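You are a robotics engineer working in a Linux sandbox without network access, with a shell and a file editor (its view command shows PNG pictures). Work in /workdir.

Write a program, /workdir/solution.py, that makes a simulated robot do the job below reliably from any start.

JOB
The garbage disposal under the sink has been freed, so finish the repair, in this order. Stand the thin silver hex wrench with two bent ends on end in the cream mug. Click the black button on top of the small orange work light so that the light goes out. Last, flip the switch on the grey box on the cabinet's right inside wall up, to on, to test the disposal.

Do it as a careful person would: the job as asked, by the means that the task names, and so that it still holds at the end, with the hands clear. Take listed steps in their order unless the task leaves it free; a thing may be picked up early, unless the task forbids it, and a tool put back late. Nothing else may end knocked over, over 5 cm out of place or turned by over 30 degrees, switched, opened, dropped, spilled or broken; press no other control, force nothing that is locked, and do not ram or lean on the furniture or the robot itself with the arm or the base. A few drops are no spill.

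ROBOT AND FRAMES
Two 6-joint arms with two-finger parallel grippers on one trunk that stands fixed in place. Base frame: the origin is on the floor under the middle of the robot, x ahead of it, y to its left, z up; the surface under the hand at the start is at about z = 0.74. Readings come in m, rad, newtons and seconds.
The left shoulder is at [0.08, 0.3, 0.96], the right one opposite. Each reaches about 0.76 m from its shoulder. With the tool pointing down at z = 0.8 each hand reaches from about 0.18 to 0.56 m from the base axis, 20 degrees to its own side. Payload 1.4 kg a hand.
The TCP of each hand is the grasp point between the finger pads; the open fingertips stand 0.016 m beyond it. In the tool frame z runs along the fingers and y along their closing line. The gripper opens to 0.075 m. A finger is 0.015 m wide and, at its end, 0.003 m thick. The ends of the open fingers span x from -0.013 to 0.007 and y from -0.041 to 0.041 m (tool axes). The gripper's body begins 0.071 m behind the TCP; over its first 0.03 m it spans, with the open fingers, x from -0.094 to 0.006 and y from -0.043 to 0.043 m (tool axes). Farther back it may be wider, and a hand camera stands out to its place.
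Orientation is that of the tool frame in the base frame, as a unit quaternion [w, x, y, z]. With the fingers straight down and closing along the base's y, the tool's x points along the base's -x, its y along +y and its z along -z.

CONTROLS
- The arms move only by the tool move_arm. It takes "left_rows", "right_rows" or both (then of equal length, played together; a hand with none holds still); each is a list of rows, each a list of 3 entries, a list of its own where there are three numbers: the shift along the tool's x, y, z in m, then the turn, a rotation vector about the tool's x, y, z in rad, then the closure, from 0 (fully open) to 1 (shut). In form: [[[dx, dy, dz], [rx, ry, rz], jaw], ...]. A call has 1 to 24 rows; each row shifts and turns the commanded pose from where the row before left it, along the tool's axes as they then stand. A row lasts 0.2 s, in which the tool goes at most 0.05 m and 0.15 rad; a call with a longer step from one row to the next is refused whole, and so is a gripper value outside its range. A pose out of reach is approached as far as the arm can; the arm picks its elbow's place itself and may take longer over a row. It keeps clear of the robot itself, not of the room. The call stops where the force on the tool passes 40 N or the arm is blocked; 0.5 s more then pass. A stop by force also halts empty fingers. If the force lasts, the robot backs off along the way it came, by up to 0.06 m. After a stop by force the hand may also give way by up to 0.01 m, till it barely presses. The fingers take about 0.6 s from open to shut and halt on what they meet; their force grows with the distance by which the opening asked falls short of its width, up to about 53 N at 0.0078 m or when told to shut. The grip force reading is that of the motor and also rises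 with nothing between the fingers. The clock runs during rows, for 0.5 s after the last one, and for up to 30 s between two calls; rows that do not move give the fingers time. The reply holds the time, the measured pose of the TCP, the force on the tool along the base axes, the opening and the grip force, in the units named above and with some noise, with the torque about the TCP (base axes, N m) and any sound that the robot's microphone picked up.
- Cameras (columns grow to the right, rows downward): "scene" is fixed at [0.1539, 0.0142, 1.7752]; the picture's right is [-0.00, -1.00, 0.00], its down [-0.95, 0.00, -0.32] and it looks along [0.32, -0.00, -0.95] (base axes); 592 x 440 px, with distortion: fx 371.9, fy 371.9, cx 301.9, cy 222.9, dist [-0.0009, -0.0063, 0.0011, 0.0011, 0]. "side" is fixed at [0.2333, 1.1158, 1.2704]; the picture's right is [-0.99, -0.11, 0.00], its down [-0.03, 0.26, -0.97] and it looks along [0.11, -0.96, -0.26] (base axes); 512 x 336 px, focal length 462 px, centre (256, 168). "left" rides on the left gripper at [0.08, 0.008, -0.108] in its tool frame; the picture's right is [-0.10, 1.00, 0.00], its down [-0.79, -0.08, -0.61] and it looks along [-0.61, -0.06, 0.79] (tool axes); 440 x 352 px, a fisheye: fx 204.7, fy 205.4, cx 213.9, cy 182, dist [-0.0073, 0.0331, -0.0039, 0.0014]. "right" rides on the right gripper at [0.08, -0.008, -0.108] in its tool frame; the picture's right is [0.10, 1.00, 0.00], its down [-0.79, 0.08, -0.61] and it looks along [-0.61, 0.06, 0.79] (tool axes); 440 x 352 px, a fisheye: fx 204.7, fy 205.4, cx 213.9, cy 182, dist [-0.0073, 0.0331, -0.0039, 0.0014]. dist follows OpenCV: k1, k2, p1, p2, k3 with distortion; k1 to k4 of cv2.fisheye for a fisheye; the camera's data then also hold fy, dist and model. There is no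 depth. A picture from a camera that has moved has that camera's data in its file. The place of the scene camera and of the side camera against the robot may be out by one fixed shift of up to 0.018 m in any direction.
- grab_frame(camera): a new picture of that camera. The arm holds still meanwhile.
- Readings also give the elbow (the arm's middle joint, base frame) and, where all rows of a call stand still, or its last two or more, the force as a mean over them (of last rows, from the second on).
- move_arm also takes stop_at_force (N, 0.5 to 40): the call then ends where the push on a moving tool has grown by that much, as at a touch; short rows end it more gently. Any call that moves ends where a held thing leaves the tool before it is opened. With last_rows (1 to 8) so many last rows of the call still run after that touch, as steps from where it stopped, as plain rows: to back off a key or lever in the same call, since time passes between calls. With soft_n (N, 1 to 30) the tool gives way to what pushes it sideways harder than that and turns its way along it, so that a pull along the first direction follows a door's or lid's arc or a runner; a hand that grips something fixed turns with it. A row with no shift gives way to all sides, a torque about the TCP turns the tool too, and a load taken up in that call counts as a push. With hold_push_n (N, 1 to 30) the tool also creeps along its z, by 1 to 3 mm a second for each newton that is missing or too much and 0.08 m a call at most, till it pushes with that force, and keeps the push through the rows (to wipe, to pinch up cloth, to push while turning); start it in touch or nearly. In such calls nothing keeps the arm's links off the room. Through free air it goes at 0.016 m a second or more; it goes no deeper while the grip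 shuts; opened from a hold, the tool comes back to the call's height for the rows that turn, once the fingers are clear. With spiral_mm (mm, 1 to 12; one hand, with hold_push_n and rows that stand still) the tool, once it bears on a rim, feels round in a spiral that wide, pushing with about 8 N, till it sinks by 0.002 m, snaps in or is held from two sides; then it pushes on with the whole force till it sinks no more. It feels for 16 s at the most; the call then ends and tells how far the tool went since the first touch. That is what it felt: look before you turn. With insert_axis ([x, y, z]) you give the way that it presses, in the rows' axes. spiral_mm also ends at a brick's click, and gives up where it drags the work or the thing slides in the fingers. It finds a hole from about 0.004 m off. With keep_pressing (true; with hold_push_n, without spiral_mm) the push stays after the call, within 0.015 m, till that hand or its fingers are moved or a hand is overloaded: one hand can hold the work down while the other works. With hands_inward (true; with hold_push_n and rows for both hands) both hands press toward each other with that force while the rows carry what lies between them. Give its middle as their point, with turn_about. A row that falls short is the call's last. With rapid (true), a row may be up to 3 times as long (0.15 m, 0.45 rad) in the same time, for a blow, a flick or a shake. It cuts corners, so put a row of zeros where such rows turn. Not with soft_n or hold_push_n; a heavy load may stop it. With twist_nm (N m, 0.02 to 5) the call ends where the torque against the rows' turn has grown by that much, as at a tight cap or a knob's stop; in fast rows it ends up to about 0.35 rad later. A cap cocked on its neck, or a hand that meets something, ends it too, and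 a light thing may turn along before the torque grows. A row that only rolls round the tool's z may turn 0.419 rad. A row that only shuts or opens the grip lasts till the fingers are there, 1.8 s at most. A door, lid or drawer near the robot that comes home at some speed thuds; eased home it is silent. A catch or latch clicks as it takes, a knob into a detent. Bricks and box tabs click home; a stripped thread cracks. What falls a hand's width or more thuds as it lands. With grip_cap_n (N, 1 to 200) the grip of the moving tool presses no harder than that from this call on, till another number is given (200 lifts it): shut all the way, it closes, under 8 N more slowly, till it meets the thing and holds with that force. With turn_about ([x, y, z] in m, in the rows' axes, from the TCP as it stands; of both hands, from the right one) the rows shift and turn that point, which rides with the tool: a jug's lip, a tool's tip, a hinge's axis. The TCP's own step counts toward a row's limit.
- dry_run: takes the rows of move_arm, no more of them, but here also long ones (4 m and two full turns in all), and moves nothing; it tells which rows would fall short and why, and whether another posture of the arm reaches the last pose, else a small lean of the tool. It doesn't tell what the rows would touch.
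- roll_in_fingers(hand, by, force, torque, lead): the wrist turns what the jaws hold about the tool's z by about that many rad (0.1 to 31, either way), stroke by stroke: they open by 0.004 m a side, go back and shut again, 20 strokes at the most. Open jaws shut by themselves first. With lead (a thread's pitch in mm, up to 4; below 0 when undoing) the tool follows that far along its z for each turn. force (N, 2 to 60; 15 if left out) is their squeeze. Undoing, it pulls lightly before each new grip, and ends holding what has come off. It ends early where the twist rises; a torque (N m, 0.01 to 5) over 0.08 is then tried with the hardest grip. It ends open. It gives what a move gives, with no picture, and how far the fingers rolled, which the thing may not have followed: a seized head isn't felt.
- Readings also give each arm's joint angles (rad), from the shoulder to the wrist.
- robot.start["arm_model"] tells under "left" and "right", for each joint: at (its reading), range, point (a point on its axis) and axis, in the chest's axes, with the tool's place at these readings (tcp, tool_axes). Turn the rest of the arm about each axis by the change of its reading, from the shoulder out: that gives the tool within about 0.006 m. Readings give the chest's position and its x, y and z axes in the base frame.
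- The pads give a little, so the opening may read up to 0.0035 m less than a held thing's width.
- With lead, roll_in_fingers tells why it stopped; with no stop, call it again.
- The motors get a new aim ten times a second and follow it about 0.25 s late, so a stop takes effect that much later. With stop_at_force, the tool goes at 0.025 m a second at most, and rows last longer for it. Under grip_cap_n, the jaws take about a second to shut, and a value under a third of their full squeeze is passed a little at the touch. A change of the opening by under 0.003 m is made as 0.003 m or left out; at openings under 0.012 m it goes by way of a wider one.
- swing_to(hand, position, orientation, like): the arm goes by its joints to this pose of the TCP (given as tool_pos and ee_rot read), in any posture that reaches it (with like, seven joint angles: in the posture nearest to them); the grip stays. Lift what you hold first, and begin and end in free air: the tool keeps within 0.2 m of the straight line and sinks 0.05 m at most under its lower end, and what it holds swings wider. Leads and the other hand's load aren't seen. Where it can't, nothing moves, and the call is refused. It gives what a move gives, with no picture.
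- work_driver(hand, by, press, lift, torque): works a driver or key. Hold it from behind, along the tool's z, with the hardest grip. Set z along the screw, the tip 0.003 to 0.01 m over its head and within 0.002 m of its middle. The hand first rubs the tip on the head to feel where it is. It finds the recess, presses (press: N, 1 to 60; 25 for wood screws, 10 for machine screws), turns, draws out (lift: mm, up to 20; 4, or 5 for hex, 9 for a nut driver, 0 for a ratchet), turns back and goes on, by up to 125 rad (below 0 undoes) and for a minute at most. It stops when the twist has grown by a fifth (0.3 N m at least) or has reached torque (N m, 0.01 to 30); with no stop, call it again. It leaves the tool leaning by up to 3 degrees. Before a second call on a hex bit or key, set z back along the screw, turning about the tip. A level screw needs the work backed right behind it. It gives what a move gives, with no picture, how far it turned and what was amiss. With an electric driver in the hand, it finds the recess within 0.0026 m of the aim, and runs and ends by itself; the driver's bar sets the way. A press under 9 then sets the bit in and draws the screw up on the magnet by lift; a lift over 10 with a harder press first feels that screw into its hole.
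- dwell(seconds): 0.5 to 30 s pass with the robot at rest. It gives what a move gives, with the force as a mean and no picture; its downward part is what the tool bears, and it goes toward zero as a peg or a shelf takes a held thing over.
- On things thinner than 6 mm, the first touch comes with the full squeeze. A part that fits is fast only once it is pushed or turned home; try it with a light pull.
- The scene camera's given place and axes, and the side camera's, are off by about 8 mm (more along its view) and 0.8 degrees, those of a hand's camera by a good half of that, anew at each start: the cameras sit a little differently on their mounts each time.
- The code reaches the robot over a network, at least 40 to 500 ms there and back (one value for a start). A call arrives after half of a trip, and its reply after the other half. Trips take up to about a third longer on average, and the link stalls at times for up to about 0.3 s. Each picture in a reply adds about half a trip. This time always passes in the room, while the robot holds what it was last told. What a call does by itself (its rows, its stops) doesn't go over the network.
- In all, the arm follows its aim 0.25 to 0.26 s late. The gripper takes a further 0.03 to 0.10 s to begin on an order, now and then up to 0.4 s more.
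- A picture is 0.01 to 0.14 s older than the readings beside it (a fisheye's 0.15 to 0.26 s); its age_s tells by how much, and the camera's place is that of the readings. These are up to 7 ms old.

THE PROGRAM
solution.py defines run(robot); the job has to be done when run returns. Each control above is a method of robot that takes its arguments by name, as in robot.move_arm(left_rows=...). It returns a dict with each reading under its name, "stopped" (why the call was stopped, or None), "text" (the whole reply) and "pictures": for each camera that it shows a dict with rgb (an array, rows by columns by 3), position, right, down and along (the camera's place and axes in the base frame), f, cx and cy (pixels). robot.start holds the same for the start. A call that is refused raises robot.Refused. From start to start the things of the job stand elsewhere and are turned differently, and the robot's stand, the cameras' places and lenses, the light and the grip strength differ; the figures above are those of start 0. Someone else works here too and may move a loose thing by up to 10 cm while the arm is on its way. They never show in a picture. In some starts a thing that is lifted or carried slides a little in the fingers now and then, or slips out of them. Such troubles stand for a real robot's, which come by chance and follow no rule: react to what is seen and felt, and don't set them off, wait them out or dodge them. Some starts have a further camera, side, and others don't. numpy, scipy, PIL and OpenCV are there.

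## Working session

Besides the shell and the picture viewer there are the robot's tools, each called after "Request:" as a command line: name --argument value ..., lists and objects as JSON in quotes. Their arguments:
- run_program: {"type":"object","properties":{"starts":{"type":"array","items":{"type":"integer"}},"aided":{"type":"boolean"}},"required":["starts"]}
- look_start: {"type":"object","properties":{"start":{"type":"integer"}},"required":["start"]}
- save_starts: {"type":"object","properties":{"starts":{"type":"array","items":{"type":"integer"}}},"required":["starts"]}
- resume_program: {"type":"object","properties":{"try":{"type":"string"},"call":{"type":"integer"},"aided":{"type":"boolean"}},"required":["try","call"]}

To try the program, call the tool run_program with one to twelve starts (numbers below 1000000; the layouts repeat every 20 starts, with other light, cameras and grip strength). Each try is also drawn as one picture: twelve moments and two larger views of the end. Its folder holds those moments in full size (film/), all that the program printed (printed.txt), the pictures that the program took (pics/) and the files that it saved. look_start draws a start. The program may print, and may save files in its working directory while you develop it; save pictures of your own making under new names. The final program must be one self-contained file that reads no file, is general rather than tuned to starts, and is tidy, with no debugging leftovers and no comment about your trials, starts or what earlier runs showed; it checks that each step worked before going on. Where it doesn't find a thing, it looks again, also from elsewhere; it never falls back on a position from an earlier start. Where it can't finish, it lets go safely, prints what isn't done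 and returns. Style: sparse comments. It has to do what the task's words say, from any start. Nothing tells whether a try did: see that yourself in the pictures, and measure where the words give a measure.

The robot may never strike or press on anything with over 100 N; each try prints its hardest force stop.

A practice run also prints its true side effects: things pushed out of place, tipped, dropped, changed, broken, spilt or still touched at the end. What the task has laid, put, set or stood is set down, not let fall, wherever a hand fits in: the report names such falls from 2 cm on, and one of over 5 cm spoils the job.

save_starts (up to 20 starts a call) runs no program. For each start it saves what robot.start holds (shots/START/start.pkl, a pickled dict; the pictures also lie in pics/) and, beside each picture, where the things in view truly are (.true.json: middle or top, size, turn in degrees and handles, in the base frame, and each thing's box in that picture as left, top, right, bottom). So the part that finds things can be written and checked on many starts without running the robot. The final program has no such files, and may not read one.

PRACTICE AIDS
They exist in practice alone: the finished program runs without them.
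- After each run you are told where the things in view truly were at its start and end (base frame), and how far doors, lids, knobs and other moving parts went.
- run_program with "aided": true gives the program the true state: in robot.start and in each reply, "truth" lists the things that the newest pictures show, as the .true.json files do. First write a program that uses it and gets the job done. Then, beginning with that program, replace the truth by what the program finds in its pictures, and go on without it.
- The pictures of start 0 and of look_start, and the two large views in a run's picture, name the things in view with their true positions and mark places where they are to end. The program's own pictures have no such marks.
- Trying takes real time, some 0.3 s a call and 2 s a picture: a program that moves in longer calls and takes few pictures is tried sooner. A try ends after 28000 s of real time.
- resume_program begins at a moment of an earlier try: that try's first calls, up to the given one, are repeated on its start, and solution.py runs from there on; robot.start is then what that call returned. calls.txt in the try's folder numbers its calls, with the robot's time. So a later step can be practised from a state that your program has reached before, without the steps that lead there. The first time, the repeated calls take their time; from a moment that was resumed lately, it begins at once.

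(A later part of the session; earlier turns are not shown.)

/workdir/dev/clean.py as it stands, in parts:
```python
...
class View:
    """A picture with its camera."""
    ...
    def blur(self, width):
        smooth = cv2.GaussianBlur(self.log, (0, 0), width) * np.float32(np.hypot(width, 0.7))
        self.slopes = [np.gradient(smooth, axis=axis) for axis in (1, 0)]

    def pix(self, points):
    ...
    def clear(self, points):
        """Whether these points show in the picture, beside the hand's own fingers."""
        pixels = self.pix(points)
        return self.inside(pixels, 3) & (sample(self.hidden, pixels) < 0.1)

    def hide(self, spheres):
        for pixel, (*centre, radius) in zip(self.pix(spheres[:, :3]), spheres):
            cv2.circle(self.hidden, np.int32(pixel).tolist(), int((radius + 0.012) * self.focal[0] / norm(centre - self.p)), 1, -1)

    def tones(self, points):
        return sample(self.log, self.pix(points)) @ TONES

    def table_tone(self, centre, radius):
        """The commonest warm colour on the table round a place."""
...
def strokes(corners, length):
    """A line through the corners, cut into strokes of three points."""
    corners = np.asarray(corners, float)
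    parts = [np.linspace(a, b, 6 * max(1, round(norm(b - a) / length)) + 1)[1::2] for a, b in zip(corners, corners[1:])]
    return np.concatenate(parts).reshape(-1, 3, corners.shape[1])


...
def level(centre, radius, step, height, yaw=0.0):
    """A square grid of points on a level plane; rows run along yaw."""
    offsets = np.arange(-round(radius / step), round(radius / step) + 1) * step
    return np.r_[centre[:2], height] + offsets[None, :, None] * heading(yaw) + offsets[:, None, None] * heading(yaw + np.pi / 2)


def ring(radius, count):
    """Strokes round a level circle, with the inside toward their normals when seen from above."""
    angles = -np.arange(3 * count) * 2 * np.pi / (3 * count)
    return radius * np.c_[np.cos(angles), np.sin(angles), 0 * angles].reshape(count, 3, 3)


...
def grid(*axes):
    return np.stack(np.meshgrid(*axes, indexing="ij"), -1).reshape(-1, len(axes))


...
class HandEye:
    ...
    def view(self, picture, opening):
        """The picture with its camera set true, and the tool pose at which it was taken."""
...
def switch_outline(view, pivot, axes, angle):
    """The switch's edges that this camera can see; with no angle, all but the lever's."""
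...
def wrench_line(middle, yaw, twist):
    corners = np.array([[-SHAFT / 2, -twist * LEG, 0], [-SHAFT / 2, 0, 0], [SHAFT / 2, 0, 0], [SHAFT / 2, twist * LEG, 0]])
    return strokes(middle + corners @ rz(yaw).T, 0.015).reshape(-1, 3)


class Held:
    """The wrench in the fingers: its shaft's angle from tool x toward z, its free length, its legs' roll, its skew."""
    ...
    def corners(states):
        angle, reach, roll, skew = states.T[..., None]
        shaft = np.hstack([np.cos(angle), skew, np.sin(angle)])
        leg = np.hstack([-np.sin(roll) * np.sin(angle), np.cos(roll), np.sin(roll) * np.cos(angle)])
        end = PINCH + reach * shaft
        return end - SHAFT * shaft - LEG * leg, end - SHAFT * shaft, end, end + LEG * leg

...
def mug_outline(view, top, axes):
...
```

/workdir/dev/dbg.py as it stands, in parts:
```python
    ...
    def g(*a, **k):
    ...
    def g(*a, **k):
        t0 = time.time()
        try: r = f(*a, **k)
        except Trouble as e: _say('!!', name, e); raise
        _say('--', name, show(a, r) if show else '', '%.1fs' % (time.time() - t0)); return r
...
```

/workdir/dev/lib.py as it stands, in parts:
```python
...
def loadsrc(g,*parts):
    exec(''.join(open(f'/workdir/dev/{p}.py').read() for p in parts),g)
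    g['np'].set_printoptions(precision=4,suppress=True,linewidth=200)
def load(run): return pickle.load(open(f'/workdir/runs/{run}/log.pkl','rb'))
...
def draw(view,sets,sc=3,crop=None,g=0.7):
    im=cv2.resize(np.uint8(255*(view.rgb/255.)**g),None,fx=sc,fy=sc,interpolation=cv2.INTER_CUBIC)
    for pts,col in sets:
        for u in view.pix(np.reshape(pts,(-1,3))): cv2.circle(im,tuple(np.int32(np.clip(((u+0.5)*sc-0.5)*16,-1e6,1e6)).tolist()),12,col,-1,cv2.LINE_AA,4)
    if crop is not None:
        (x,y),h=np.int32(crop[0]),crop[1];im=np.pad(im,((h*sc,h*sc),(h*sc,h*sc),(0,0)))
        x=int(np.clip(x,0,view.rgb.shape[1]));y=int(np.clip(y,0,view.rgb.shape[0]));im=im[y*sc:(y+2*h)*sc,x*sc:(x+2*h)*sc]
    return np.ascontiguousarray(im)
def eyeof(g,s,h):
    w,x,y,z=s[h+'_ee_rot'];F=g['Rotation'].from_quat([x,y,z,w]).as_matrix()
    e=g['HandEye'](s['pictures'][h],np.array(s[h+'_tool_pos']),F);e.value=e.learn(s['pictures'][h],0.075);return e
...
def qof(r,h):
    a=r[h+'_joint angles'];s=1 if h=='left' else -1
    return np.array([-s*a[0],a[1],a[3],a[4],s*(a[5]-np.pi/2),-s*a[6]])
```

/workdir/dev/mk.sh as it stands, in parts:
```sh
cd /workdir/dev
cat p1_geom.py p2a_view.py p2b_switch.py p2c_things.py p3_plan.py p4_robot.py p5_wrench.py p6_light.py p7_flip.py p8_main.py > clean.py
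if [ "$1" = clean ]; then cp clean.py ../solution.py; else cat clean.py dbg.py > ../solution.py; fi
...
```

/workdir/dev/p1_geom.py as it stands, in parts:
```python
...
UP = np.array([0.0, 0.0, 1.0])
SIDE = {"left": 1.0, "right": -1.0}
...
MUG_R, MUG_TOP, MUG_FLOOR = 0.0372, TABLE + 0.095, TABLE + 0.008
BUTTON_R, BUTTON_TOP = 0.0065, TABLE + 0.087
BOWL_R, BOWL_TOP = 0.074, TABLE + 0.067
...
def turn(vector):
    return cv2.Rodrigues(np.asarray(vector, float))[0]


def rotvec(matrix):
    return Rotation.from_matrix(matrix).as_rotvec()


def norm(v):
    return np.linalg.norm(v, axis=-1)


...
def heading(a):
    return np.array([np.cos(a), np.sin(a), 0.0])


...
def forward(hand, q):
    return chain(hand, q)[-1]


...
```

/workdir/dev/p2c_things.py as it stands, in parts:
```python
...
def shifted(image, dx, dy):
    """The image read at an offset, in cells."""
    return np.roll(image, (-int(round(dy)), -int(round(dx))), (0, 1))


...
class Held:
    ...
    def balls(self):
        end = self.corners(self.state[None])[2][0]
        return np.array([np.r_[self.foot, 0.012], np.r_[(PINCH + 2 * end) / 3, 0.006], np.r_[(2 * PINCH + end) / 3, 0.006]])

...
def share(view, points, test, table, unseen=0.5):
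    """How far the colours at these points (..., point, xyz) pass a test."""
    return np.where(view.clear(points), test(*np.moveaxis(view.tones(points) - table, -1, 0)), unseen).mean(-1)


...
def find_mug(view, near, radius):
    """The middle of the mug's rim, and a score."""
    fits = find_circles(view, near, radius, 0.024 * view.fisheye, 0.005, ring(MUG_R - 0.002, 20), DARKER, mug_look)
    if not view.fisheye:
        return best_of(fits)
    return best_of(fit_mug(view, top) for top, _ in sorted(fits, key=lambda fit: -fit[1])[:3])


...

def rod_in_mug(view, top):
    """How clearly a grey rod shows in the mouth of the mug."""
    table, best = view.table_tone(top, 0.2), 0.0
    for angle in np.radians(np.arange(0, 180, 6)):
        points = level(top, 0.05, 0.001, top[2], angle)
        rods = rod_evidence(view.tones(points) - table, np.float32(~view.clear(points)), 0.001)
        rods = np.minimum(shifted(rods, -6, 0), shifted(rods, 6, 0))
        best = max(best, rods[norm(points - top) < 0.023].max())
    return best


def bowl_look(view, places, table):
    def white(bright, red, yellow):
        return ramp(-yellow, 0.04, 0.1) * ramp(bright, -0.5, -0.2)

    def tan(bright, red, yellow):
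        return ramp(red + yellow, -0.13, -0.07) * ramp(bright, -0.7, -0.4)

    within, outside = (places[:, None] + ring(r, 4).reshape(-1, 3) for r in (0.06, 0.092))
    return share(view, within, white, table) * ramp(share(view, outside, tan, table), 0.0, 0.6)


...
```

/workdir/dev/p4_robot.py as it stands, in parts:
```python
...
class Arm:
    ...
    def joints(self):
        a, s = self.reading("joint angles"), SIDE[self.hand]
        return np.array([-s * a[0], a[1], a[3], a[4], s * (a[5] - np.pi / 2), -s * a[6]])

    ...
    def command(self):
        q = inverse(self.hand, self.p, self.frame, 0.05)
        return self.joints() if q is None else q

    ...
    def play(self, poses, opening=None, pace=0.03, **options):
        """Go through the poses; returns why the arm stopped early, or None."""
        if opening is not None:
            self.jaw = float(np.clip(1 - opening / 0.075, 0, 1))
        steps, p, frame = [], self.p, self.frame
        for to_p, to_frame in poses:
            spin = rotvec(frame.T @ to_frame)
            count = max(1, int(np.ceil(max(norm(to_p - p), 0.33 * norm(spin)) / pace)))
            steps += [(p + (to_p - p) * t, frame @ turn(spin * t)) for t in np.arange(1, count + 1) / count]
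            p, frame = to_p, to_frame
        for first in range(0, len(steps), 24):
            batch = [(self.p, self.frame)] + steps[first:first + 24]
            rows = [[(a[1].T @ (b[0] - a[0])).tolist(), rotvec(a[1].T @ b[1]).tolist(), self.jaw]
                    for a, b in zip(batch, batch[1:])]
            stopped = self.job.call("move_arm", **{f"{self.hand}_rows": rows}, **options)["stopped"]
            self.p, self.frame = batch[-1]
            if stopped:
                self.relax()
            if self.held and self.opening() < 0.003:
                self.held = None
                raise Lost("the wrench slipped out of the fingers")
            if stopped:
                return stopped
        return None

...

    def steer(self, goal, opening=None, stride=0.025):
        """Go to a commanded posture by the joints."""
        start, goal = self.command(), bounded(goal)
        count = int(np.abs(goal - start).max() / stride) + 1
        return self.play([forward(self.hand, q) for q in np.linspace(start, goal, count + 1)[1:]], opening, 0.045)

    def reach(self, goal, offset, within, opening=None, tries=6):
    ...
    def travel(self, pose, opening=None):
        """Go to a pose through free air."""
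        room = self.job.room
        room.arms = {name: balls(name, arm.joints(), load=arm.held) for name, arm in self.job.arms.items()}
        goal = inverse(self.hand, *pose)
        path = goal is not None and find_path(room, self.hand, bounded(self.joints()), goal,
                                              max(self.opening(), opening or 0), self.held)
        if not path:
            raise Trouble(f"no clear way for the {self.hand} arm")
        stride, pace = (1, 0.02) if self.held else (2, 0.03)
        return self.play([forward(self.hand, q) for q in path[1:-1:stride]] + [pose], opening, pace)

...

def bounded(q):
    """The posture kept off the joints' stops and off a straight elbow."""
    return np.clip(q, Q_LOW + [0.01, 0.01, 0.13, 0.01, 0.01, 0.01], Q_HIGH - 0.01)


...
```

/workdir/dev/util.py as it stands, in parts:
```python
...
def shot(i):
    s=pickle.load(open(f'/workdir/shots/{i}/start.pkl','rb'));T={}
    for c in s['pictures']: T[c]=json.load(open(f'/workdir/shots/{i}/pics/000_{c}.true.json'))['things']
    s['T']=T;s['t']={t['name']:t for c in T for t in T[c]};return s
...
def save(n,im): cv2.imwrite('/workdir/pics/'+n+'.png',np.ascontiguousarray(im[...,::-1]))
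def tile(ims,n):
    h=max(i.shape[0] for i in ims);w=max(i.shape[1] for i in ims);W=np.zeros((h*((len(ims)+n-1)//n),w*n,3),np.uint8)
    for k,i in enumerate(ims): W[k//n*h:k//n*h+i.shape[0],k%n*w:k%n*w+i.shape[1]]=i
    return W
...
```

```bash
cd /workdir/runs; cat 013_start0/dbg.txt; echo; cat 013_start13/dbg.txt
```

```text
 #0 find_cabinet [('751,-32,1040', np.float64(0.65)), ('750,-31,1040', np.float64(0.64))]
 11.7 -- travel left 227,472,1040  8.5s
 16.1 -- travel right 227,-472,1040  9.1s
 16.1 #1 find_mug 0.81 at 364,-134,835 off  err 18,8,0  1.4s
 16.1 #2 find_button 0.74 at 399,261,827 off  err 21,11,0  2.2s
 16.1 #3 find_bowl 0.80 at 534,-41,809 off    1.0s
 16.1 #4 find_wrench 0.68 at 316,136,743 off  err 19,11,0 yaw 141 tw 1 8.8s
 16.1 -- choose left end 141 angle 10 merit 5.66 1.0s
 38.1 -- travel left 345,112,855  35.0s
 38.1 #5 find_wrench hand 0.86 at 297,121,743 off -19,-15,0 err 0,-4,0 yaw 138 tw 1 2.9s
 43.4 -- reach left left 3,-1,2  8.6s
 43.4 #6 find_wrench hand 0.85 at 296,117,743 off -1,-3,0 err -1,-8,0 yaw 138 tw 1 2.8s
 47.9 -- reach left left 1,0,0  8.0s
 54.1 -- sink left -1,1,1 F [-3.7  3.2  5.9] 13.4s
 55.0 -- grip 0.000 -> 0.0060 3.1s
 56.8 #7 measure hand 0.81 [0.175 0.088 3.142 0.   ] -> [ 0.201  0.087  3.19  -0.007] {'centre': [0.296, 0.127, 0.763], 'tilt': 1, 'foot_top_z': [0.76, 0.767]}
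 58.8 -- take_wrench  90.9s
 66.5 -- travel left 338,-90,967  21.3s
 66.5 #8 measure hand 0.76 [ 0.201  0.087  3.19  -0.007] -> [0.18  0.086 3.191 0.003] {'centre': [0.345, -0.084, 0.913], 'tilt': 76, 'foot_top_z': [0.855, 0.972]}
 66.5 #9 find_mug hand 0.57 at 342,-148,849 off -22,-14,14 err -4,-5,14  1.6s
 71.9 -- reach left left -2,-1,0  14.1s
 71.9 #10 measure hand 0.80 [0.18  0.086 3.191 0.003] -> [ 0.19   0.087  3.191 -0.001] {'centre': [0.353, -0.141, 0.908], 'tilt': 77, 'foot_top_z': [0.85, 0.966]}
 71.9 #11 find_mug hand 0.45 at 352,-159,846 off 9,-11,11 err 6,-17,11  0.7s
 74.5 -- reach left left -1,-1,0  6.1s
 74.5 #12 measure hand 0.81 [ 0.19   0.087  3.191 -0.001] -> [ 0.199  0.087  3.192 -0.002] {'centre': [0.362, -0.153, 0.905], 'tilt': 77, 'foot_top_z': [0.847, 0.963]}
 74.5 #13 find_mug hand 0.41 at 344,-150,848 off -7,9,13 err -2,-8,13  0.8s
 77.9 -- reach left left 0,-1,-2  8.4s
 77.9 #14 measure hand 0.79 [ 0.199  0.087  3.192 -0.002] -> [ 0.195  0.087  3.195 -0.004] {'centre': [0.357, -0.143, 0.904], 'tilt': 76, 'foot_top_z': [0.846, 0.962]}
 77.9 #15 find_mug hand 0.42 at 344,-149,849 off -1,1,14 err -2,-7,14  0.7s
 77.9 -- hover_over_mug [ 0.592 -0.705 -0.391] 63.6s
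 82.4 -- reach left left -1,0,3  9.8s
 84.0 -- reach left left 0,0,-1  4.1s
 92.0 -- sink left 2,-3,-1 F [-0.4 -0.3  3.5] 21.0s
 93.0 -- grip 0.022 -> 0.0219 2.2s
 93.0 -- lower_into_mug True 37.2s
104.5 -- travel left 227,472,1040  14.9s
104.5 #16 find_mug 0.80 at 363,-131,835 off  err 16,11,0  1.8s
104.5 #17 find_button 0.75 at 399,261,827 off  err 21,11,0  2.5s
104.5 #18 find_bowl 0.80 at 534,-41,809 off    1.0s
104.5 #19 find_wrench 0.35 at 84,407,743 off  err -278,558,-58 yaw 123 tw -1 9.0s
104.5 #20 rod_in_mug 0.7996
104.5 -- stand_wrench  261.4s
104.5 #21 find_mug 0.78 at 365,-132,835 off  err 18,10,0  2.0s
104.5 #22 find_button 0.74 at 399,261,827 off  err 21,11,0  2.5s
104.5 #23 find_bowl 0.80 at 534,-41,809 off    0.8s
104.5 -- best_press left z [ 0.087 -0.01  -0.996] 0.1s
129.9 -- travel left 400,261,923  14.8s
129.9 #24 find_button hand 0.86 at 380,249,827 off -19,-12,0 err 2,-1,0  1.3s
133.7 -- reach left left 2,-1,1  5.7s
133.7 #25 find_button hand 0.86 at 378,247,828 off -2,-2,1 err 0,-3,1  1.1s
137.4 -- reach left left -1,-1,0  5.2s
142.8     heard: click
142.8 -- sink left 1,0,-3 F [-0.1  0.5  3.9] 10.9s
144.2 -- press_button  45.8s
151.6 -- travel left 227,472,1040  9.0s
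151.6 #26 find_mug 0.80 at 363,-131,835 off  err 16,11,0  1.9s
151.6 #27 find_button 0.75 at 399,261,827 off  err 21,11,0  2.2s
151.6 #28 find_bowl 0.81 at 534,-41,809 off    0.9s
151.6 #29 dimming 0.0152
151.6 -- click_light  95.2s
151.6 -- best_flick left z [ 0.863 -0.371  0.342] open 0.000 merit 1.87 0.4s
163.7 -- travel left 580,32,1011  24.4s
163.7 #30 fit_switch hand 0.70 at 722,-38,1055 off -29,-6,15 err -8,1,15  3.4s
163.7 -- best_flick left z [ 0.885 -0.375  0.276] open 0.000 merit 1.85 0.2s
169.0 -- travel left 606,2,1026  10.2s
169.0 #31 fit_switch hand 0.71 at 721,-39,1054 off 0,-1,-1 err -9,0,14  0.9s
169.0 -- best_flick left z [ 0.887 -0.371  0.276] open 0.000 merit 1.85 0.2s
171.5 -- travel left 624,-7,1025  4.5s
173.7 -- reach left left -1,-2,2  4.7s
173.7 #32 fit_switch hand 0.70 at 721,-39,1053 off 0,0,-1 err -9,0,13  0.8s
177.8 -- reach left left 0,-1,-1  7.2s
177.8 #33 fit_switch hand 0.69 at 722,-37,1053 off 1,1,0 err -8,2,13  0.6s
179.8 -- grip 0.000 -> 0.0000 3.3s
181.8 -- reach left left -1,0,0  3.6s
184.1    STOP move_arm stopped in row 6 (left hand): the arm was blocked (hand on something outside); the commanded pose is
184.1     heard: click
189.4 -- reach left left 0,-1,-1  2.5s
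189.4 -- lift_lever  39.6s
190.4 -- grip 0.072 -> 0.0720 1.7s
190.4 #34 fit_switch hand 0.71 at 720,-39,1055 off -2,-1,2 err -10,0,15  0.3s
190.4 #35 lever_is_up hand 0.6341
190.4 -- flip_switch  91.2s
196.5 -- travel left 227,472,1040  9.2s
196.5 end 476s

 #0 find_cabinet [('848,-154,1040', np.float64(0.58)), ('848,-226,1040', np.float64(0.38))]
 11.7 -- travel left 227,472,1040  9.2s
 16.0 -- travel right 227,-472,1040  8.3s
 16.0 #1 find_mug 0.79 at 387,-292,835 off  err 18,-29,0  1.6s
 16.0 #2 find_button 0.80 at 486,132,827 off  err 11,-18,0  1.7s
 16.0 #3 find_bowl 0.73 at 626,-170,810 off    0.7s
 16.0 #4 find_wrench 0.67 at 342,-68,743 off  err 14,-23,0 yaw 141 tw 1 7.6s
 16.0 -- choose right end 141 angle 14 merit 5.47 0.6s
 32.3 -- travel right 371,-92,855  24.4s
 32.3 #5 find_wrench hand 0.85 at 332,-31,743 off -9,37,0 err 4,14,0 yaw 138 tw 1 2.3s
 38.1 -- reach right left 1,0,1  10.1s
 38.1 #6 find_wrench hand 0.85 at 328,-33,748 off -5,-2,5 err 0,12,5 yaw 138 tw 1 2.5s
 42.0 -- reach right left 0,0,0  7.3s
 48.1 -- sink left 0,0,0 F [-5.5 -3.2  5.7] 12.5s
 49.2 -- grip 0.000 -> 0.0059 3.0s
 51.0 #7 measure hand 0.72 [0.244 0.088 3.142 0.   ] -> [ 0.264  0.086  3.192 -0.026] {'centre': [0.325, -0.044, 0.765], 'tilt': 2, 'foot_top_z': [0.76, 0.769]}
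 53.0 -- take_wrench  78.6s
 62.8 -- travel right 343,-317,967  26.2s
 62.8 #8 measure hand 0.77 [ 0.264  0.086  3.192 -0.026] -> [ 0.235  0.086  3.192 -0.017] {'centre': [0.349, -0.312, 0.919], 'tilt': 73, 'foot_top_z': [0.861, 0.976]}
 62.8 #9 find_mug hand 0.59 at 367,-263,846 off -19,29,11 err -1,0,11  1.3s
 68.3 -- reach right left 1,0,2  14.9s
 68.3 #10 measure hand 0.64 [ 0.235  0.086  3.192 -0.017] -> [ 0.267  0.083  3.187 -0.022] {'centre': [0.373, -0.254, 0.91], 'tilt': 74, 'foot_top_z': [0.852, 0.968]}
 68.3 #11 find_mug hand 0.53 at 365,-256,846 off -3,6,11 err -4,6,11  0.8s
 68.3 -- hover_over_mug [ 0.685  0.575 -0.447] 48.5s
 73.1 -- reach right left 0,1,2  12.9s
 75.3 -- reach right left -1,0,0  5.8s
 82.9 -- sink left 6,1,1 F [0.2 0.1 4.6] 22.3s
 83.8 -- grip 0.022 -> 0.0218 2.3s
 83.8 -- lower_into_mug True 43.4s
 91.1 -- travel right 227,-472,1040  8.5s
 91.1 #12 find_mug 0.69 at 386,-289,835 off  err 17,-27,0  1.4s
 91.1 #13 find_button 0.80 at 486,133,827 off  err 11,-17,0  2.0s
 91.1 #14 find_bowl 0.73 at 626,-169,811 off    0.7s
 91.1 #15 find_wrench 0.37 at 525,365,743 off  err 147,610,-59 yaw 87 tw 1 8.1s
 91.1 #16 rod_in_mug 0.2269
107.7 -- travel right 386,-289,1000  23.3s
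107.7 #17 find_mug hand 0.63 at 379,-253,840 off -7,37,5 err 10,10,5  1.9s
107.7 #18 rod_in_mug hand 0.4665
113.3 -- travel left 101,537,1040  7.9s
120.3 -- travel right 101,-537,1040  11.4s
120.3 #19 find_mug 0.71 at 387,-290,835 off  err 18,-27,0  1.6s
120.3 #20 find_button 0.81 at 486,132,827 off  err 11,-18,0  2.2s
120.3 #21 find_bowl 0.74 at 625,-170,811 off    0.9s
120.3 #22 find_wrench 0.38 at 527,365,743 off  err 149,610,-59 yaw 84 tw 1 8.7s
137.0 -- travel right 227,-472,1040  23.4s
143.5 -- travel left 527,365,1000  11.4s
143.5 #23 find_wrench hand 0.45 at 505,374,771 off -21,9,28 err 127,619,-31 yaw 84 tw 1 5.0s
152.3 -- travel left 330,300,1000  15.9s
152.3 #24 find_wrench hand 0.36 at 533,370,722 off 203,70,-21 err 155,615,-80 yaw 93 tw 1 5.1s
161.1 -- travel left 330,100,1000  15.3s
161.1 #25 find_wrench hand 0.29 at 137,82,698 off -193,-18,-45 err -241,327,-104 yaw 141 tw 1 4.2s
172.6 -- travel left 227,472,1040  20.2s
179.6 -- travel right 330,-100,1000  12.9s
179.6 #26 find_wrench hand 0.32 at 303,-196,771 off -27,-96,28 err -75,49,-31 yaw 126 tw 1 4.1s
186.2 -- travel right 330,-300,1000  12.2s
186.2 #27 find_wrench hand 0.29 at 184,-176,709 off -146,124,-34 err -194,69,-93 yaw 27 tw -1 3.7s
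194.2 -- travel right 227,-472,1040  11.9s
197.2 -- travel left 500,300,1000  4.8s
197.2 #28 find_wrench hand 0.32 at 523,364,722 off 23,64,-21 err 145,609,-80 yaw 87 tw -1 3.6s
203.1 -- travel left 459,119,1000  8.6s
203.1 #29 find_wrench hand 0.35 at 449,87,714 off -51,-13,-29 err 71,332,-88 yaw 54 tw -1 3.4s
210.4 -- travel left 227,472,1040  10.4s
214.0 -- travel right 459,-119,1000  6.8s
214.0 #30 find_wrench hand 0.33 at 539,-285,760 off 39,-185,17 err 161,-40,-42 yaw 27 tw 1 3.1s
219.5 -- travel right 500,-300,1000  9.0s
219.5 #31 find_wrench hand 0.36 at 604,-319,753 off 104,-19,10 err 226,-74,-49 yaw 108 tw -1 3.3s
219.5 !! stand_wrench the wrench is nowhere to be seen
226.1 -- travel right 227,-472,1040  12.1s
226.1 end 535s
```

View /workdir/runs/013_start0/film.png

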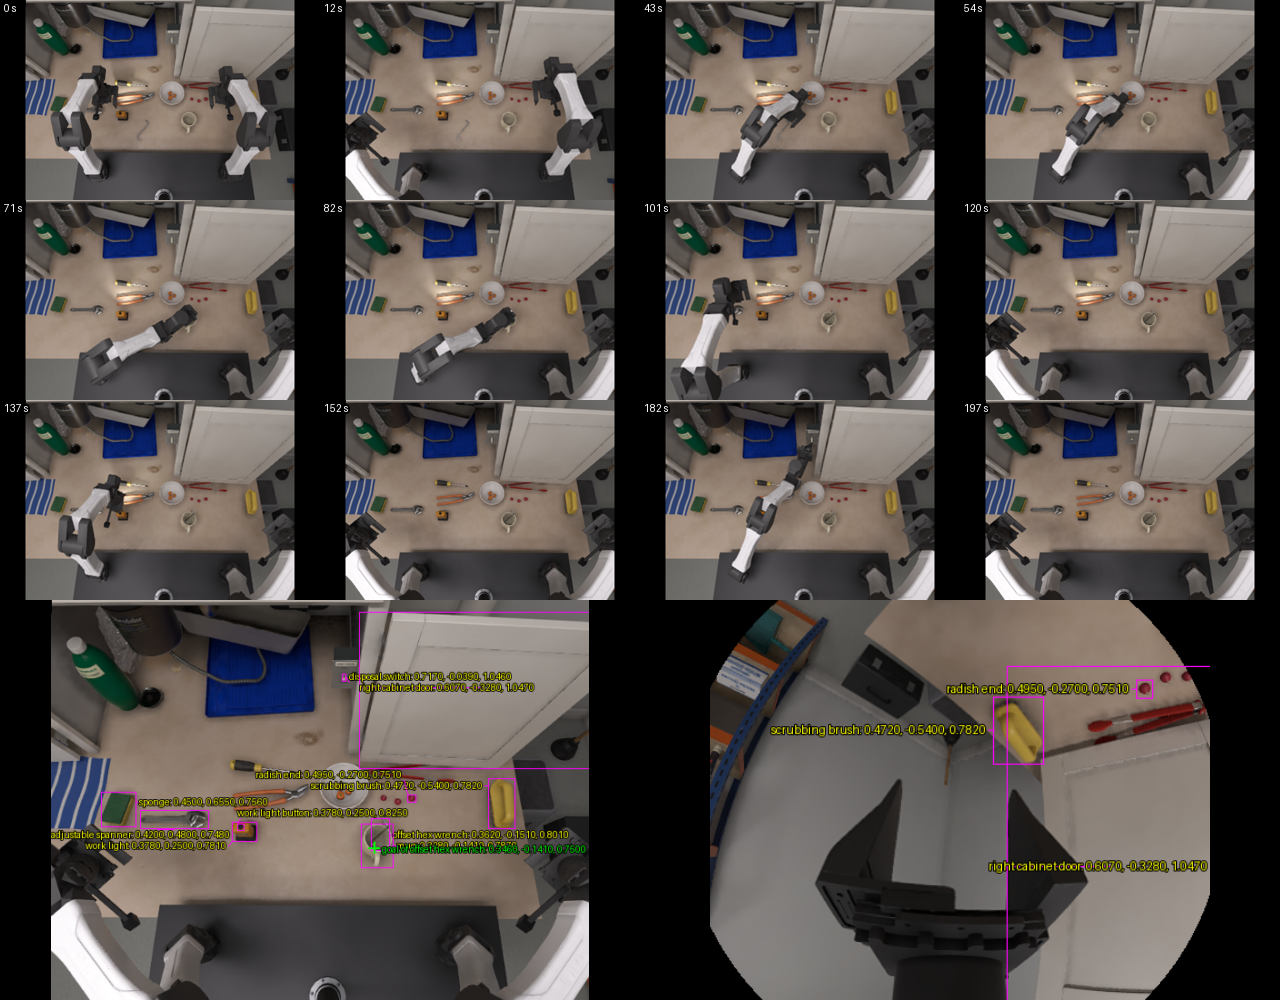

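```bash
cd /workdir/dev; cat >> lib.py <<'E'
ALL='p1_geom p2a_view p2b_switch p2c_things p3_plan'.split()
def unview(g,d):
    v=g['View'].__new__(g['View']);v.__dict__.update(d)
    v.log=np.log(v.rgb.astype(np.float32)+12);v.blur(0.7)
    v.hidden=np.unpackbits(d['hid'])[:v.rgb[...,0].size].reshape(v.rgb.shape[:2]).astype(np.float32);return v
def views(g,e): return [unview(g,a) for a in e['args'] if isinstance(a,dict)]
def label(im,t,y=14): cv2.putText(im,t,(3,y),0,.45,(0,0,0),3);cv2.putText(im,t,(3,y),0,.45,(255,255,0),1);return im
E
cat > sh.py <<'E'
# sh.py run:idx,idx ... [-z half] draws logged finder results
from lib import *
G=globals();loadsrc(G,*ALL);ims=[];half=None;cols=3;args=sys.argv[1:];bare=False
while args[0][0]=='-':
    o=args.pop(0)
    if o=='-z': half=int(args.pop(0))
    if o=='-c': cols=int(args.pop(0))
    if o=='-b': bare=True
for a in args:
    run,idx=a.split(':');L=load(run if 'start' in run else os.path.basename(sorted(glob.glob('/workdir/runs/*_start'+run))[-1]))
    for i in map(int,idx.split(',')):
        e=L[i];v=views(G,e)[-1];n=e['name'];o=e['out'];sets=[];c=None
        if n=='find_wrench': sets=[(wrench_line(*o[:3]),(0,255,0))];c=o[0]
        if n=='find_mug': sets=[(mug_outline(v,o[0],np.eye(3))[0][:,1],(0,255,0))];c=o[0]
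        if n=='find_button': sets=[(o[0]+ring(BUTTON_R,4),(0,255,0))];c=o[0]
        if n=='find_bowl': sets=[(o[0]+ring(BOWL_R,12),(0,255,0))];c=o[0]
        if n=='fit_switch': sets=[(switch_outline(v,o[0],o[1],e['args'][4])[0][:,1],(0,255,0))];c=o[0]
        if n=='measure':
            P=strokes(np.concatenate(Held.corners(e['state'][None])),0.015).reshape(-1,3)@v.tool[1].T+v.tool[0];sets=[(P,(0,255,0))];c=P[-8]
        if n in('rod_in_mug','lever_is_up'): c=e['args'][1]
        if n=='dimming': c=e['args'][2]
        if half:
            hh=half if v.fisheye else half//2;im=draw(v,[] if bare else sets,max(1,round(200/hh)),(v.pix(c),hh))
        else: im=draw(v,[] if bare else sets,1)
        ims.append(label(im,'%s #%d %s %.2f'%(run,i,n,o[-1] if isinstance(o,(tuple,list)) else o)))
save('o',tile(ims,cols))
E
python sh.py -z 50 -c 4 0:20 13:16,18,19; cp ../pics/o.png ../pics/o1.png; python sh.py 0:9,11,13,10 13:9,11,10,8,17
```

```text
(no output)
```

View /workdir/pics/o1.png

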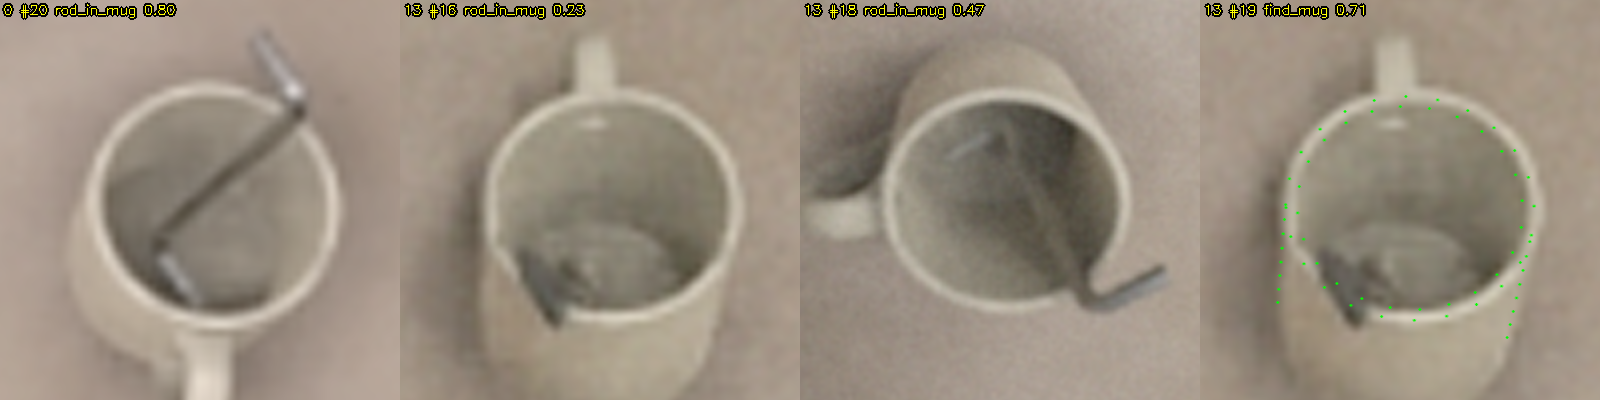

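View /workdir/pics/o.png

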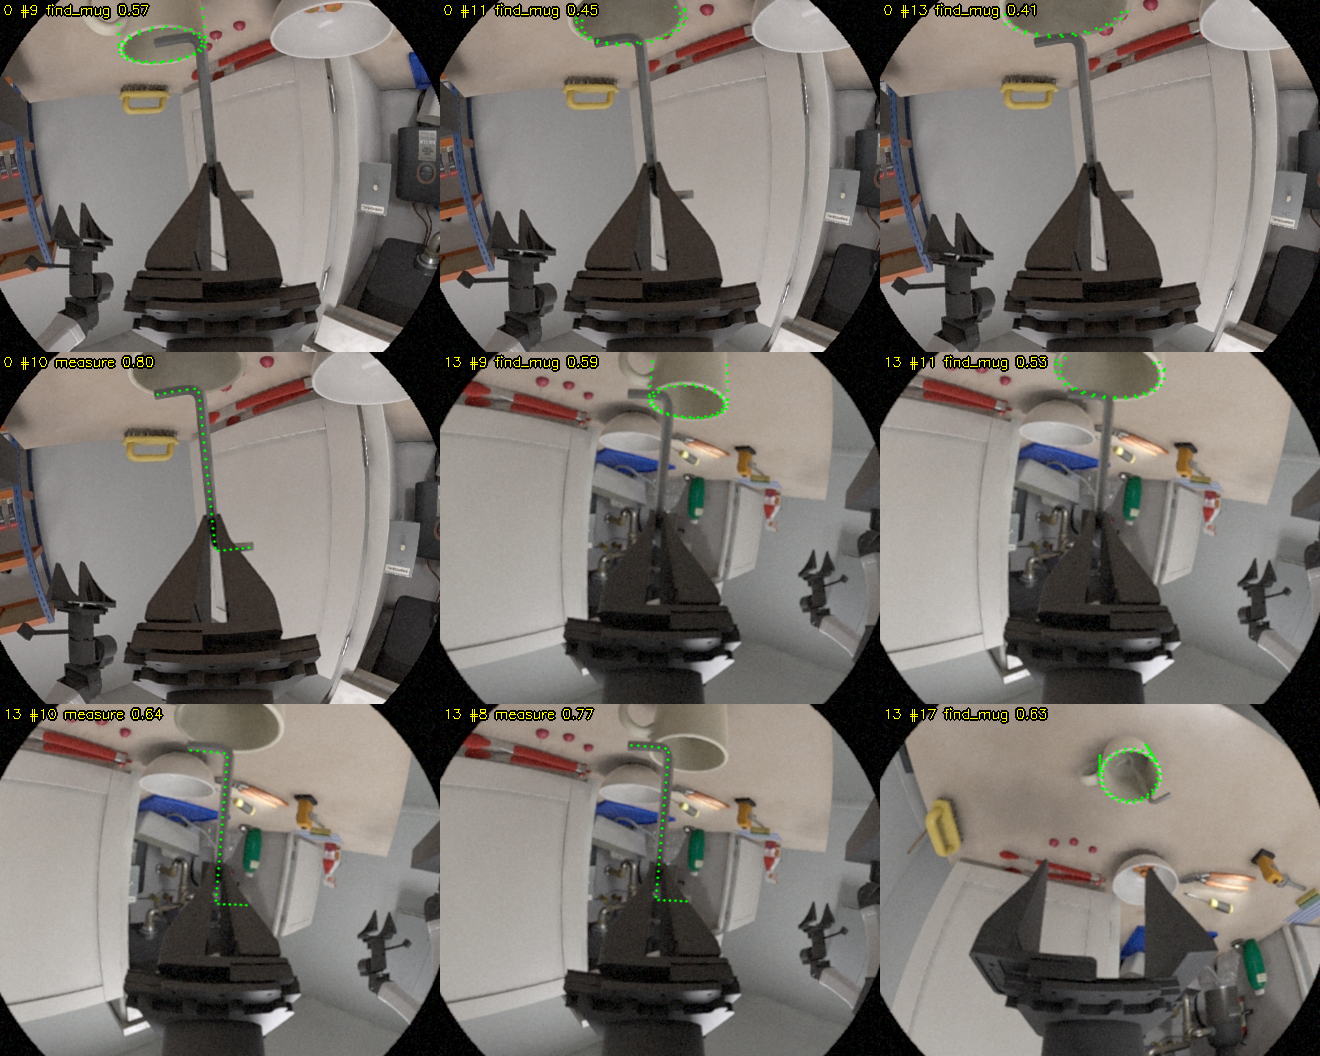

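```bash
cd /workdir/dev; export OMP_NUM_THREADS=1 OPENBLAS_NUM_THREADS=1; python - <<'E'
s=open('p2c_things.py').read()
a=s.index('def rod_in_mug');b=s.index('def bowl_look')
s=s[:a]+'''def rod_in_mug(view, top):
    """How clearly something thin and grey breaks the even rings of the mug's mouth."""
    points = top + np.arange(0.006, MUG_R + 0.0005, 0.001)[:, None, None] * ring(1.0, 60).reshape(-1, 3)
    pale = view.tones(points) @ [1.0, -1.0, 2.0]
    dips = ndimage.grey_closing(pale, (1, 27), mode="wrap") - pale
    return ndimage.uniform_filter1d(dips * view.clear(points), 7, axis=0).max()


def mug_in_front(view, top):
    """Whether the mug's wall shows to a camera that is level with it."""
    toward = (view.p - top) * [1, 1, 0] / norm((view.p - top)[:2])
    wall = top + grid([0.03], [-0.022, -0.011, 0, 0.011, 0.022], [-0.015, -0.03, -0.045]) @ [toward, np.cross(UP, toward), UP]
    return share(view, wall, cream, view.table_tone(top, 0.2))


'''+s[b:]
open('p2c_things.py','w').write(s)
E
cat > t_rod.py <<'E'
from lib import *
G=globals();loadsrc(G,*ALL)
out=[]
for n in range(60):
    s=shot(n);v=View(s['pictures']['scene']);[v.hide(balls(h,qof(s,h))) for h in SIDE]
    t=s['t'].get('mug')
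    if not t: continue
    g=np.r_[t['centre'][:2],MUG_TOP]-0.019*heading(np.radians(t['yaw']));m,val=find_mug(v,g,0.06)
    if val>0.62: out.append((round(float(rod_in_mug(v,m)),2),n))
print(sorted(out))
for r in sorted(glob.glob('/workdir/runs/013*')):
    for i,e in enumerate(load(os.path.basename(r))):
        if e['name']=='find_mug' and e['out'][1]>0.6: print(r[-8:],i,round(rod_in_mug(views(G,e)[0],e['out'][0]),2))
for n in (0,13):
    s=shot(n);eyes={h:eyeof(G,s,h) for h in SIDE}
    for e in load('005_start%d'%n):
        if e['tag'] in('in','let','half') and e['cam'] in SIDE:
            h=e['cam'];v=eyes[h].view(e['pic'],e['last'][h+'_opening']);t=e['T']['mug'];g=np.r_[t['centre'][:2],MUG_TOP+0.011]-0.019*heading(np.radians(t['yaw']))
            print(n,e['tag'],[round(mug_in_front(v,g+d*v.tool[1][:,1]),2) for d in (0,0.04,-0.04,0.08,-0.08)])
E
python t_rod.py
```

```text
[(0.11, 15), (0.12, 46), (0.13, 0), (0.13, 7), (0.13, 31), (0.14, 10), (0.15, 8), (0.15, 55), (0.15, 59), (0.16, 43), (0.16, 44), (0.16, 53), (0.17, 5), (0.17, 24), (0.18, 21), (0.18, 26), (0.18, 58), (0.19, 25), (0.19, 27), (0.19, 37), (0.19, 39), (0.19, 48), (0.2, 47), (0.21, 11), (0.21, 36), (0.21, 42), (0.22, 54), (0.23, 28), (0.24, 6), (0.25, 51), (0.27, 19), (0.27, 35), (0.28, 1), (0.28, 16), (0.29, 14), (0.29, 17), (0.29, 20), (0.29, 32), (0.29, 38), (0.3, 23), (0.3, 29), (0.31, 52), (0.33, 45), (0.33, 57), (0.36, 49), (0.37, 4), (0.37, 12), (0.37, 18), (0.37, 30), (0.4, 50), (0.41, 3), (0.42, 56), (0.51, 34), (0.58, 40), (0.64, 41), (0.76, 33)]
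3_start0 1 0.13
3_start0 16 0.35
3_start0 21 0.37
3_start0 26 0.37
_start13 1 0.32
_start13 12 0.62
_start13 17 0.52
_start13 19 0.55
0 half [np.float32(0.24), np.float32(0.14), np.float32(0.09), np.float32(0.1), np.float32(0.1)]
0 in [np.float32(0.25), np.float32(0.16), np.float32(0.17), np.float32(0.0), np.float32(0.06)]
0 let [np.float32(0.28), np.float32(0.07), np.float32(0.24), np.float32(0.0), np.float32(0.12)]
13 half [np.float32(0.82), np.float32(0.54), np.float32(0.43), np.float32(0.16), np.float32(0.11)]
13 in [np.float32(0.57), np.float32(0.27), np.float32(0.37), np.float32(0.0), np.float32(0.1)]
13 let [np.float32(0.76), np.float32(0.23), np.float32(0.4), np.float32(0.06), np.float32(0.03)]
```

```bash
cd /workdir/dev; export OMP_NUM_THREADS=1 OPENBLAS_NUM_THREADS=1; python - <<'E'
s=open('p2c_things.py').read()
a=s.index('def rod_in_mug');b=s.index('def bowl_look')
s=s[:a]+'''def mouth(view, top):
    """The brightness in and round the mug's mouth, less its slow changes."""
    bright = view.tones(level(top, 0.045, 0.001, top[2]))[..., 0]
    return cv2.GaussianBlur(bright, (0, 0), 1.0) - cv2.GaussianBlur(bright, (0, 0), 10.0)


def new_in_mouth(empty, now):
    """How strongly something shows in the mug's mouth that was not there while it was empty."""
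    within = norm(level(np.zeros(3), 0.045, 0.001, 0.0)) < MUG_R
    empty = min((shifted(empty, *by) for by in grid(range(-3, 4), range(-3, 4))), key=lambda image: np.abs(image - now)[within].sum())
    beyond = np.maximum(ndimage.minimum_filter(empty, 3) - now, now - ndimage.maximum_filter(empty, 3))
    return np.percentile(beyond[within], 98.5)


'''+s[b:]
open('p2c_things.py','w').write(s)
E
cat > t_rod.py <<'E'
from lib import *
G=globals();loadsrc(G,*ALL)
for r in sorted(glob.glob('/workdir/runs/%s*'%sys.argv[1])):
    n=int(r.split('start')[1]);M=[]
    L=load(os.path.basename(r))
    for i,e in enumerate(L):
        if e['name']=='find_mug' and e['out'][1]>0.6 and not e['args'][0]['fisheye']: M.append(mouth(views(G,e)[0],e['out'][0]));top=e['out'][0] if len(M)==1 else top
    v=views(G,L[0])[0];m,val=find_mug(v,top,0.03)
    print(n,'empty',round(val,2),round(new_in_mouth(M[0],mouth(v,m)),3),[round(float(new_in_mouth(M[0],m)),3) for m in M[1:]])
E
python t_rod.py 013
python - <<'E'
s=open('p4_robot.py').read()
a=s.index('        steps, p, frame = [], self.p');b=s.index('        for first in range(0, len(steps), 24)')
s=s[:a]+'''        steps = spaced([(self.p, self.frame)] + poses, pace)
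'''+s[b:]
s=s.replace('''def bounded(q):''','''def spaced(poses, pace):
    """Poses at even steps along the way through the given ones."""
    legs = [(a, b[0] - a[0], rotvec(a[1].T @ b[1])) for a, b in zip(poses, poses[1:])]
    way = np.cumsum([0] + [max(norm(shift), 0.33 * norm(spin)) + 1e-9 for _, shift, spin in legs])
    steps = []
    for at in np.interp(np.linspace(0, way[-1], int(way[-1] / pace) + 2)[1:], way, np.arange(len(way))):
        (p, frame), shift, spin = legs[min(int(at), len(legs) - 1)]
        part = at - min(int(at), len(legs) - 1)
        steps.append((p + part * shift, frame @ turn(part * spin)))
    return steps


def bounded(q):''')
s=s.replace('''        stride, pace = (1, 0.02) if self.held else (2, 0.03)
        return self.play([forward(self.hand, q) for q in path[1:-1:stride]] + [pose], opening, pace)''','''        return self.play([forward(self.hand, q) for q in path[1:-1]] + [pose], opening, 0.022 if self.held else 0.036)''')
s=s.replace('''    def steer(self, goal, opening=None, stride=0.025):
        """Go to a commanded posture by the joints."""
        start, goal = self.command(), bounded(goal)
        count = int(np.abs(goal - start).max() / stride) + 1
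        return self.play([forward(self.hand, q) for q in np.linspace(start, goal, count + 1)[1:]], opening, 0.045)
''','''    def steer(self, goal, opening=None):
        """Go to a commanded posture by the joints."""
        start, goal = self.command(), bounded(goal)
        count = int(np.abs(goal - start).max() / 0.025) + 1
        return self.play([forward(self.hand, q) for q in np.linspace(start, goal, count + 1)[1:]], opening, 0.01)
''')
open('p4_robot.py','w').write(s)
E
grep -n "pace" p*.py
```

```text
0 empty 0.8 0.006 [0.293, 0.291, 0.307]
13 empty 0.68 0.2 [0.211, 0.212]
p1_geom.py:230:    path = [a + t * (b - a) for t in np.linspace(0, 1, count)]
p1_geom.py:233:                      for t, q in zip(np.linspace(0, 1, count)[1:-1], path[1:-1])] + [b]
p1_geom.py:257:        for spread in np.linspace(0.1, 0.9, 150):
p2a_view.py:99:            across, offsets = normals(pixels), np.linspace(-reach, reach, 25)[:, None]
p2a_view.py:125:    parts = [np.linspace(a, b, 6 * max(1, round(norm(b - a) / length)) + 1)[1::2] for a, b in zip(corners, corners[1:])]
p2a_view.py:249:        shapes.append(np.array([[0.006, y, -0.055] for y in np.linspace(-0.06, 0.06, 7)] + [[0.006, 0.06, -0.15], [0.006, -0.06, -0.15]]))
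p2b_switch.py:66:    turns = np.linspace(-1, 1, 3 + 2 * (doubt > 0.02)) * min(0.02 + 2.5 * doubt, 0.12)
p2b_switch.py:67:    steps = grid(across, across, np.linspace(-doubt, doubt, 5), turns)
p2c_things.py:92:            line = a[:, None, None] + np.linspace(first, last, 3 * count).reshape(count, 3, 1) * (b - a)[:, None, None]
p2c_things.py:98:            cap = tip[:, None, None] + np.linspace(-0.6, 0.6, 3)[:, None] * aside[:, None, None]
p2c_things.py:105:        tries = grid(np.arange(-0.6, 1.8, 0.05), np.arange(0.04, 0.112, 0.0015), self.state[2:3], self.state[3] + np.linspace(-0.04, 0.04, 5))
p2c_things.py:130:                             for rise in np.linspace(-depth, depth, 2 * round(depth / 0.008) + 1)])
p2c_things.py:273:    tries = grid(np.linspace(-0.2, 0.2, 17), [-0.07, 0, 0.07])
p4_robot.py:40:    def play(self, poses, opening=None, pace=0.03, **options):
p4_robot.py:44:        steps = spaced([(self.p, self.frame)] + poses, pace)
p4_robot.py:83:        return self.play([forward(self.hand, q) for q in np.linspace(start, goal, count + 1)[1:]], opening, 0.01)
p4_robot.py:130:            self.play([(self.p - 0.04 * self.frame[:, 2], self.frame)] * (self.held is None), pace=0.012)
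p4_robot.py:131:            self.shift((TABLE + 0.16 + 0.08 * bool(self.held) - self.p[2]) * UP, pace=0.02)
p4_robot.py:156:def spaced(poses, pace):
p4_robot.py:161:    for at in np.interp(np.linspace(0, way[-1], int(way[-1] / pace) + 2)[1:], way, np.arange(len(way))):
p5_wrench.py:44:    arm.shift(0.04 * UP, pace=0.008)
p5_wrench.py:46:    arm.shift(0.08 * UP, pace=0.02)
p6_light.py:38:    arm.play([lifted(arm.pose(), 0.01), lifted(arm.pose(), 0.06)], pace=0.02)
p7_flip.py:30:                      for t in np.linspace(0, 1, int(force / 2.5) + 1)[1:]], pace=0.049)
p7_flip.py:31:            arm.play([arm.pose()], pace=0.045)
p7_flip.py:32:    arm.shift(-0.06 * flick.ahead, pace=0.008, opening=wide)
```

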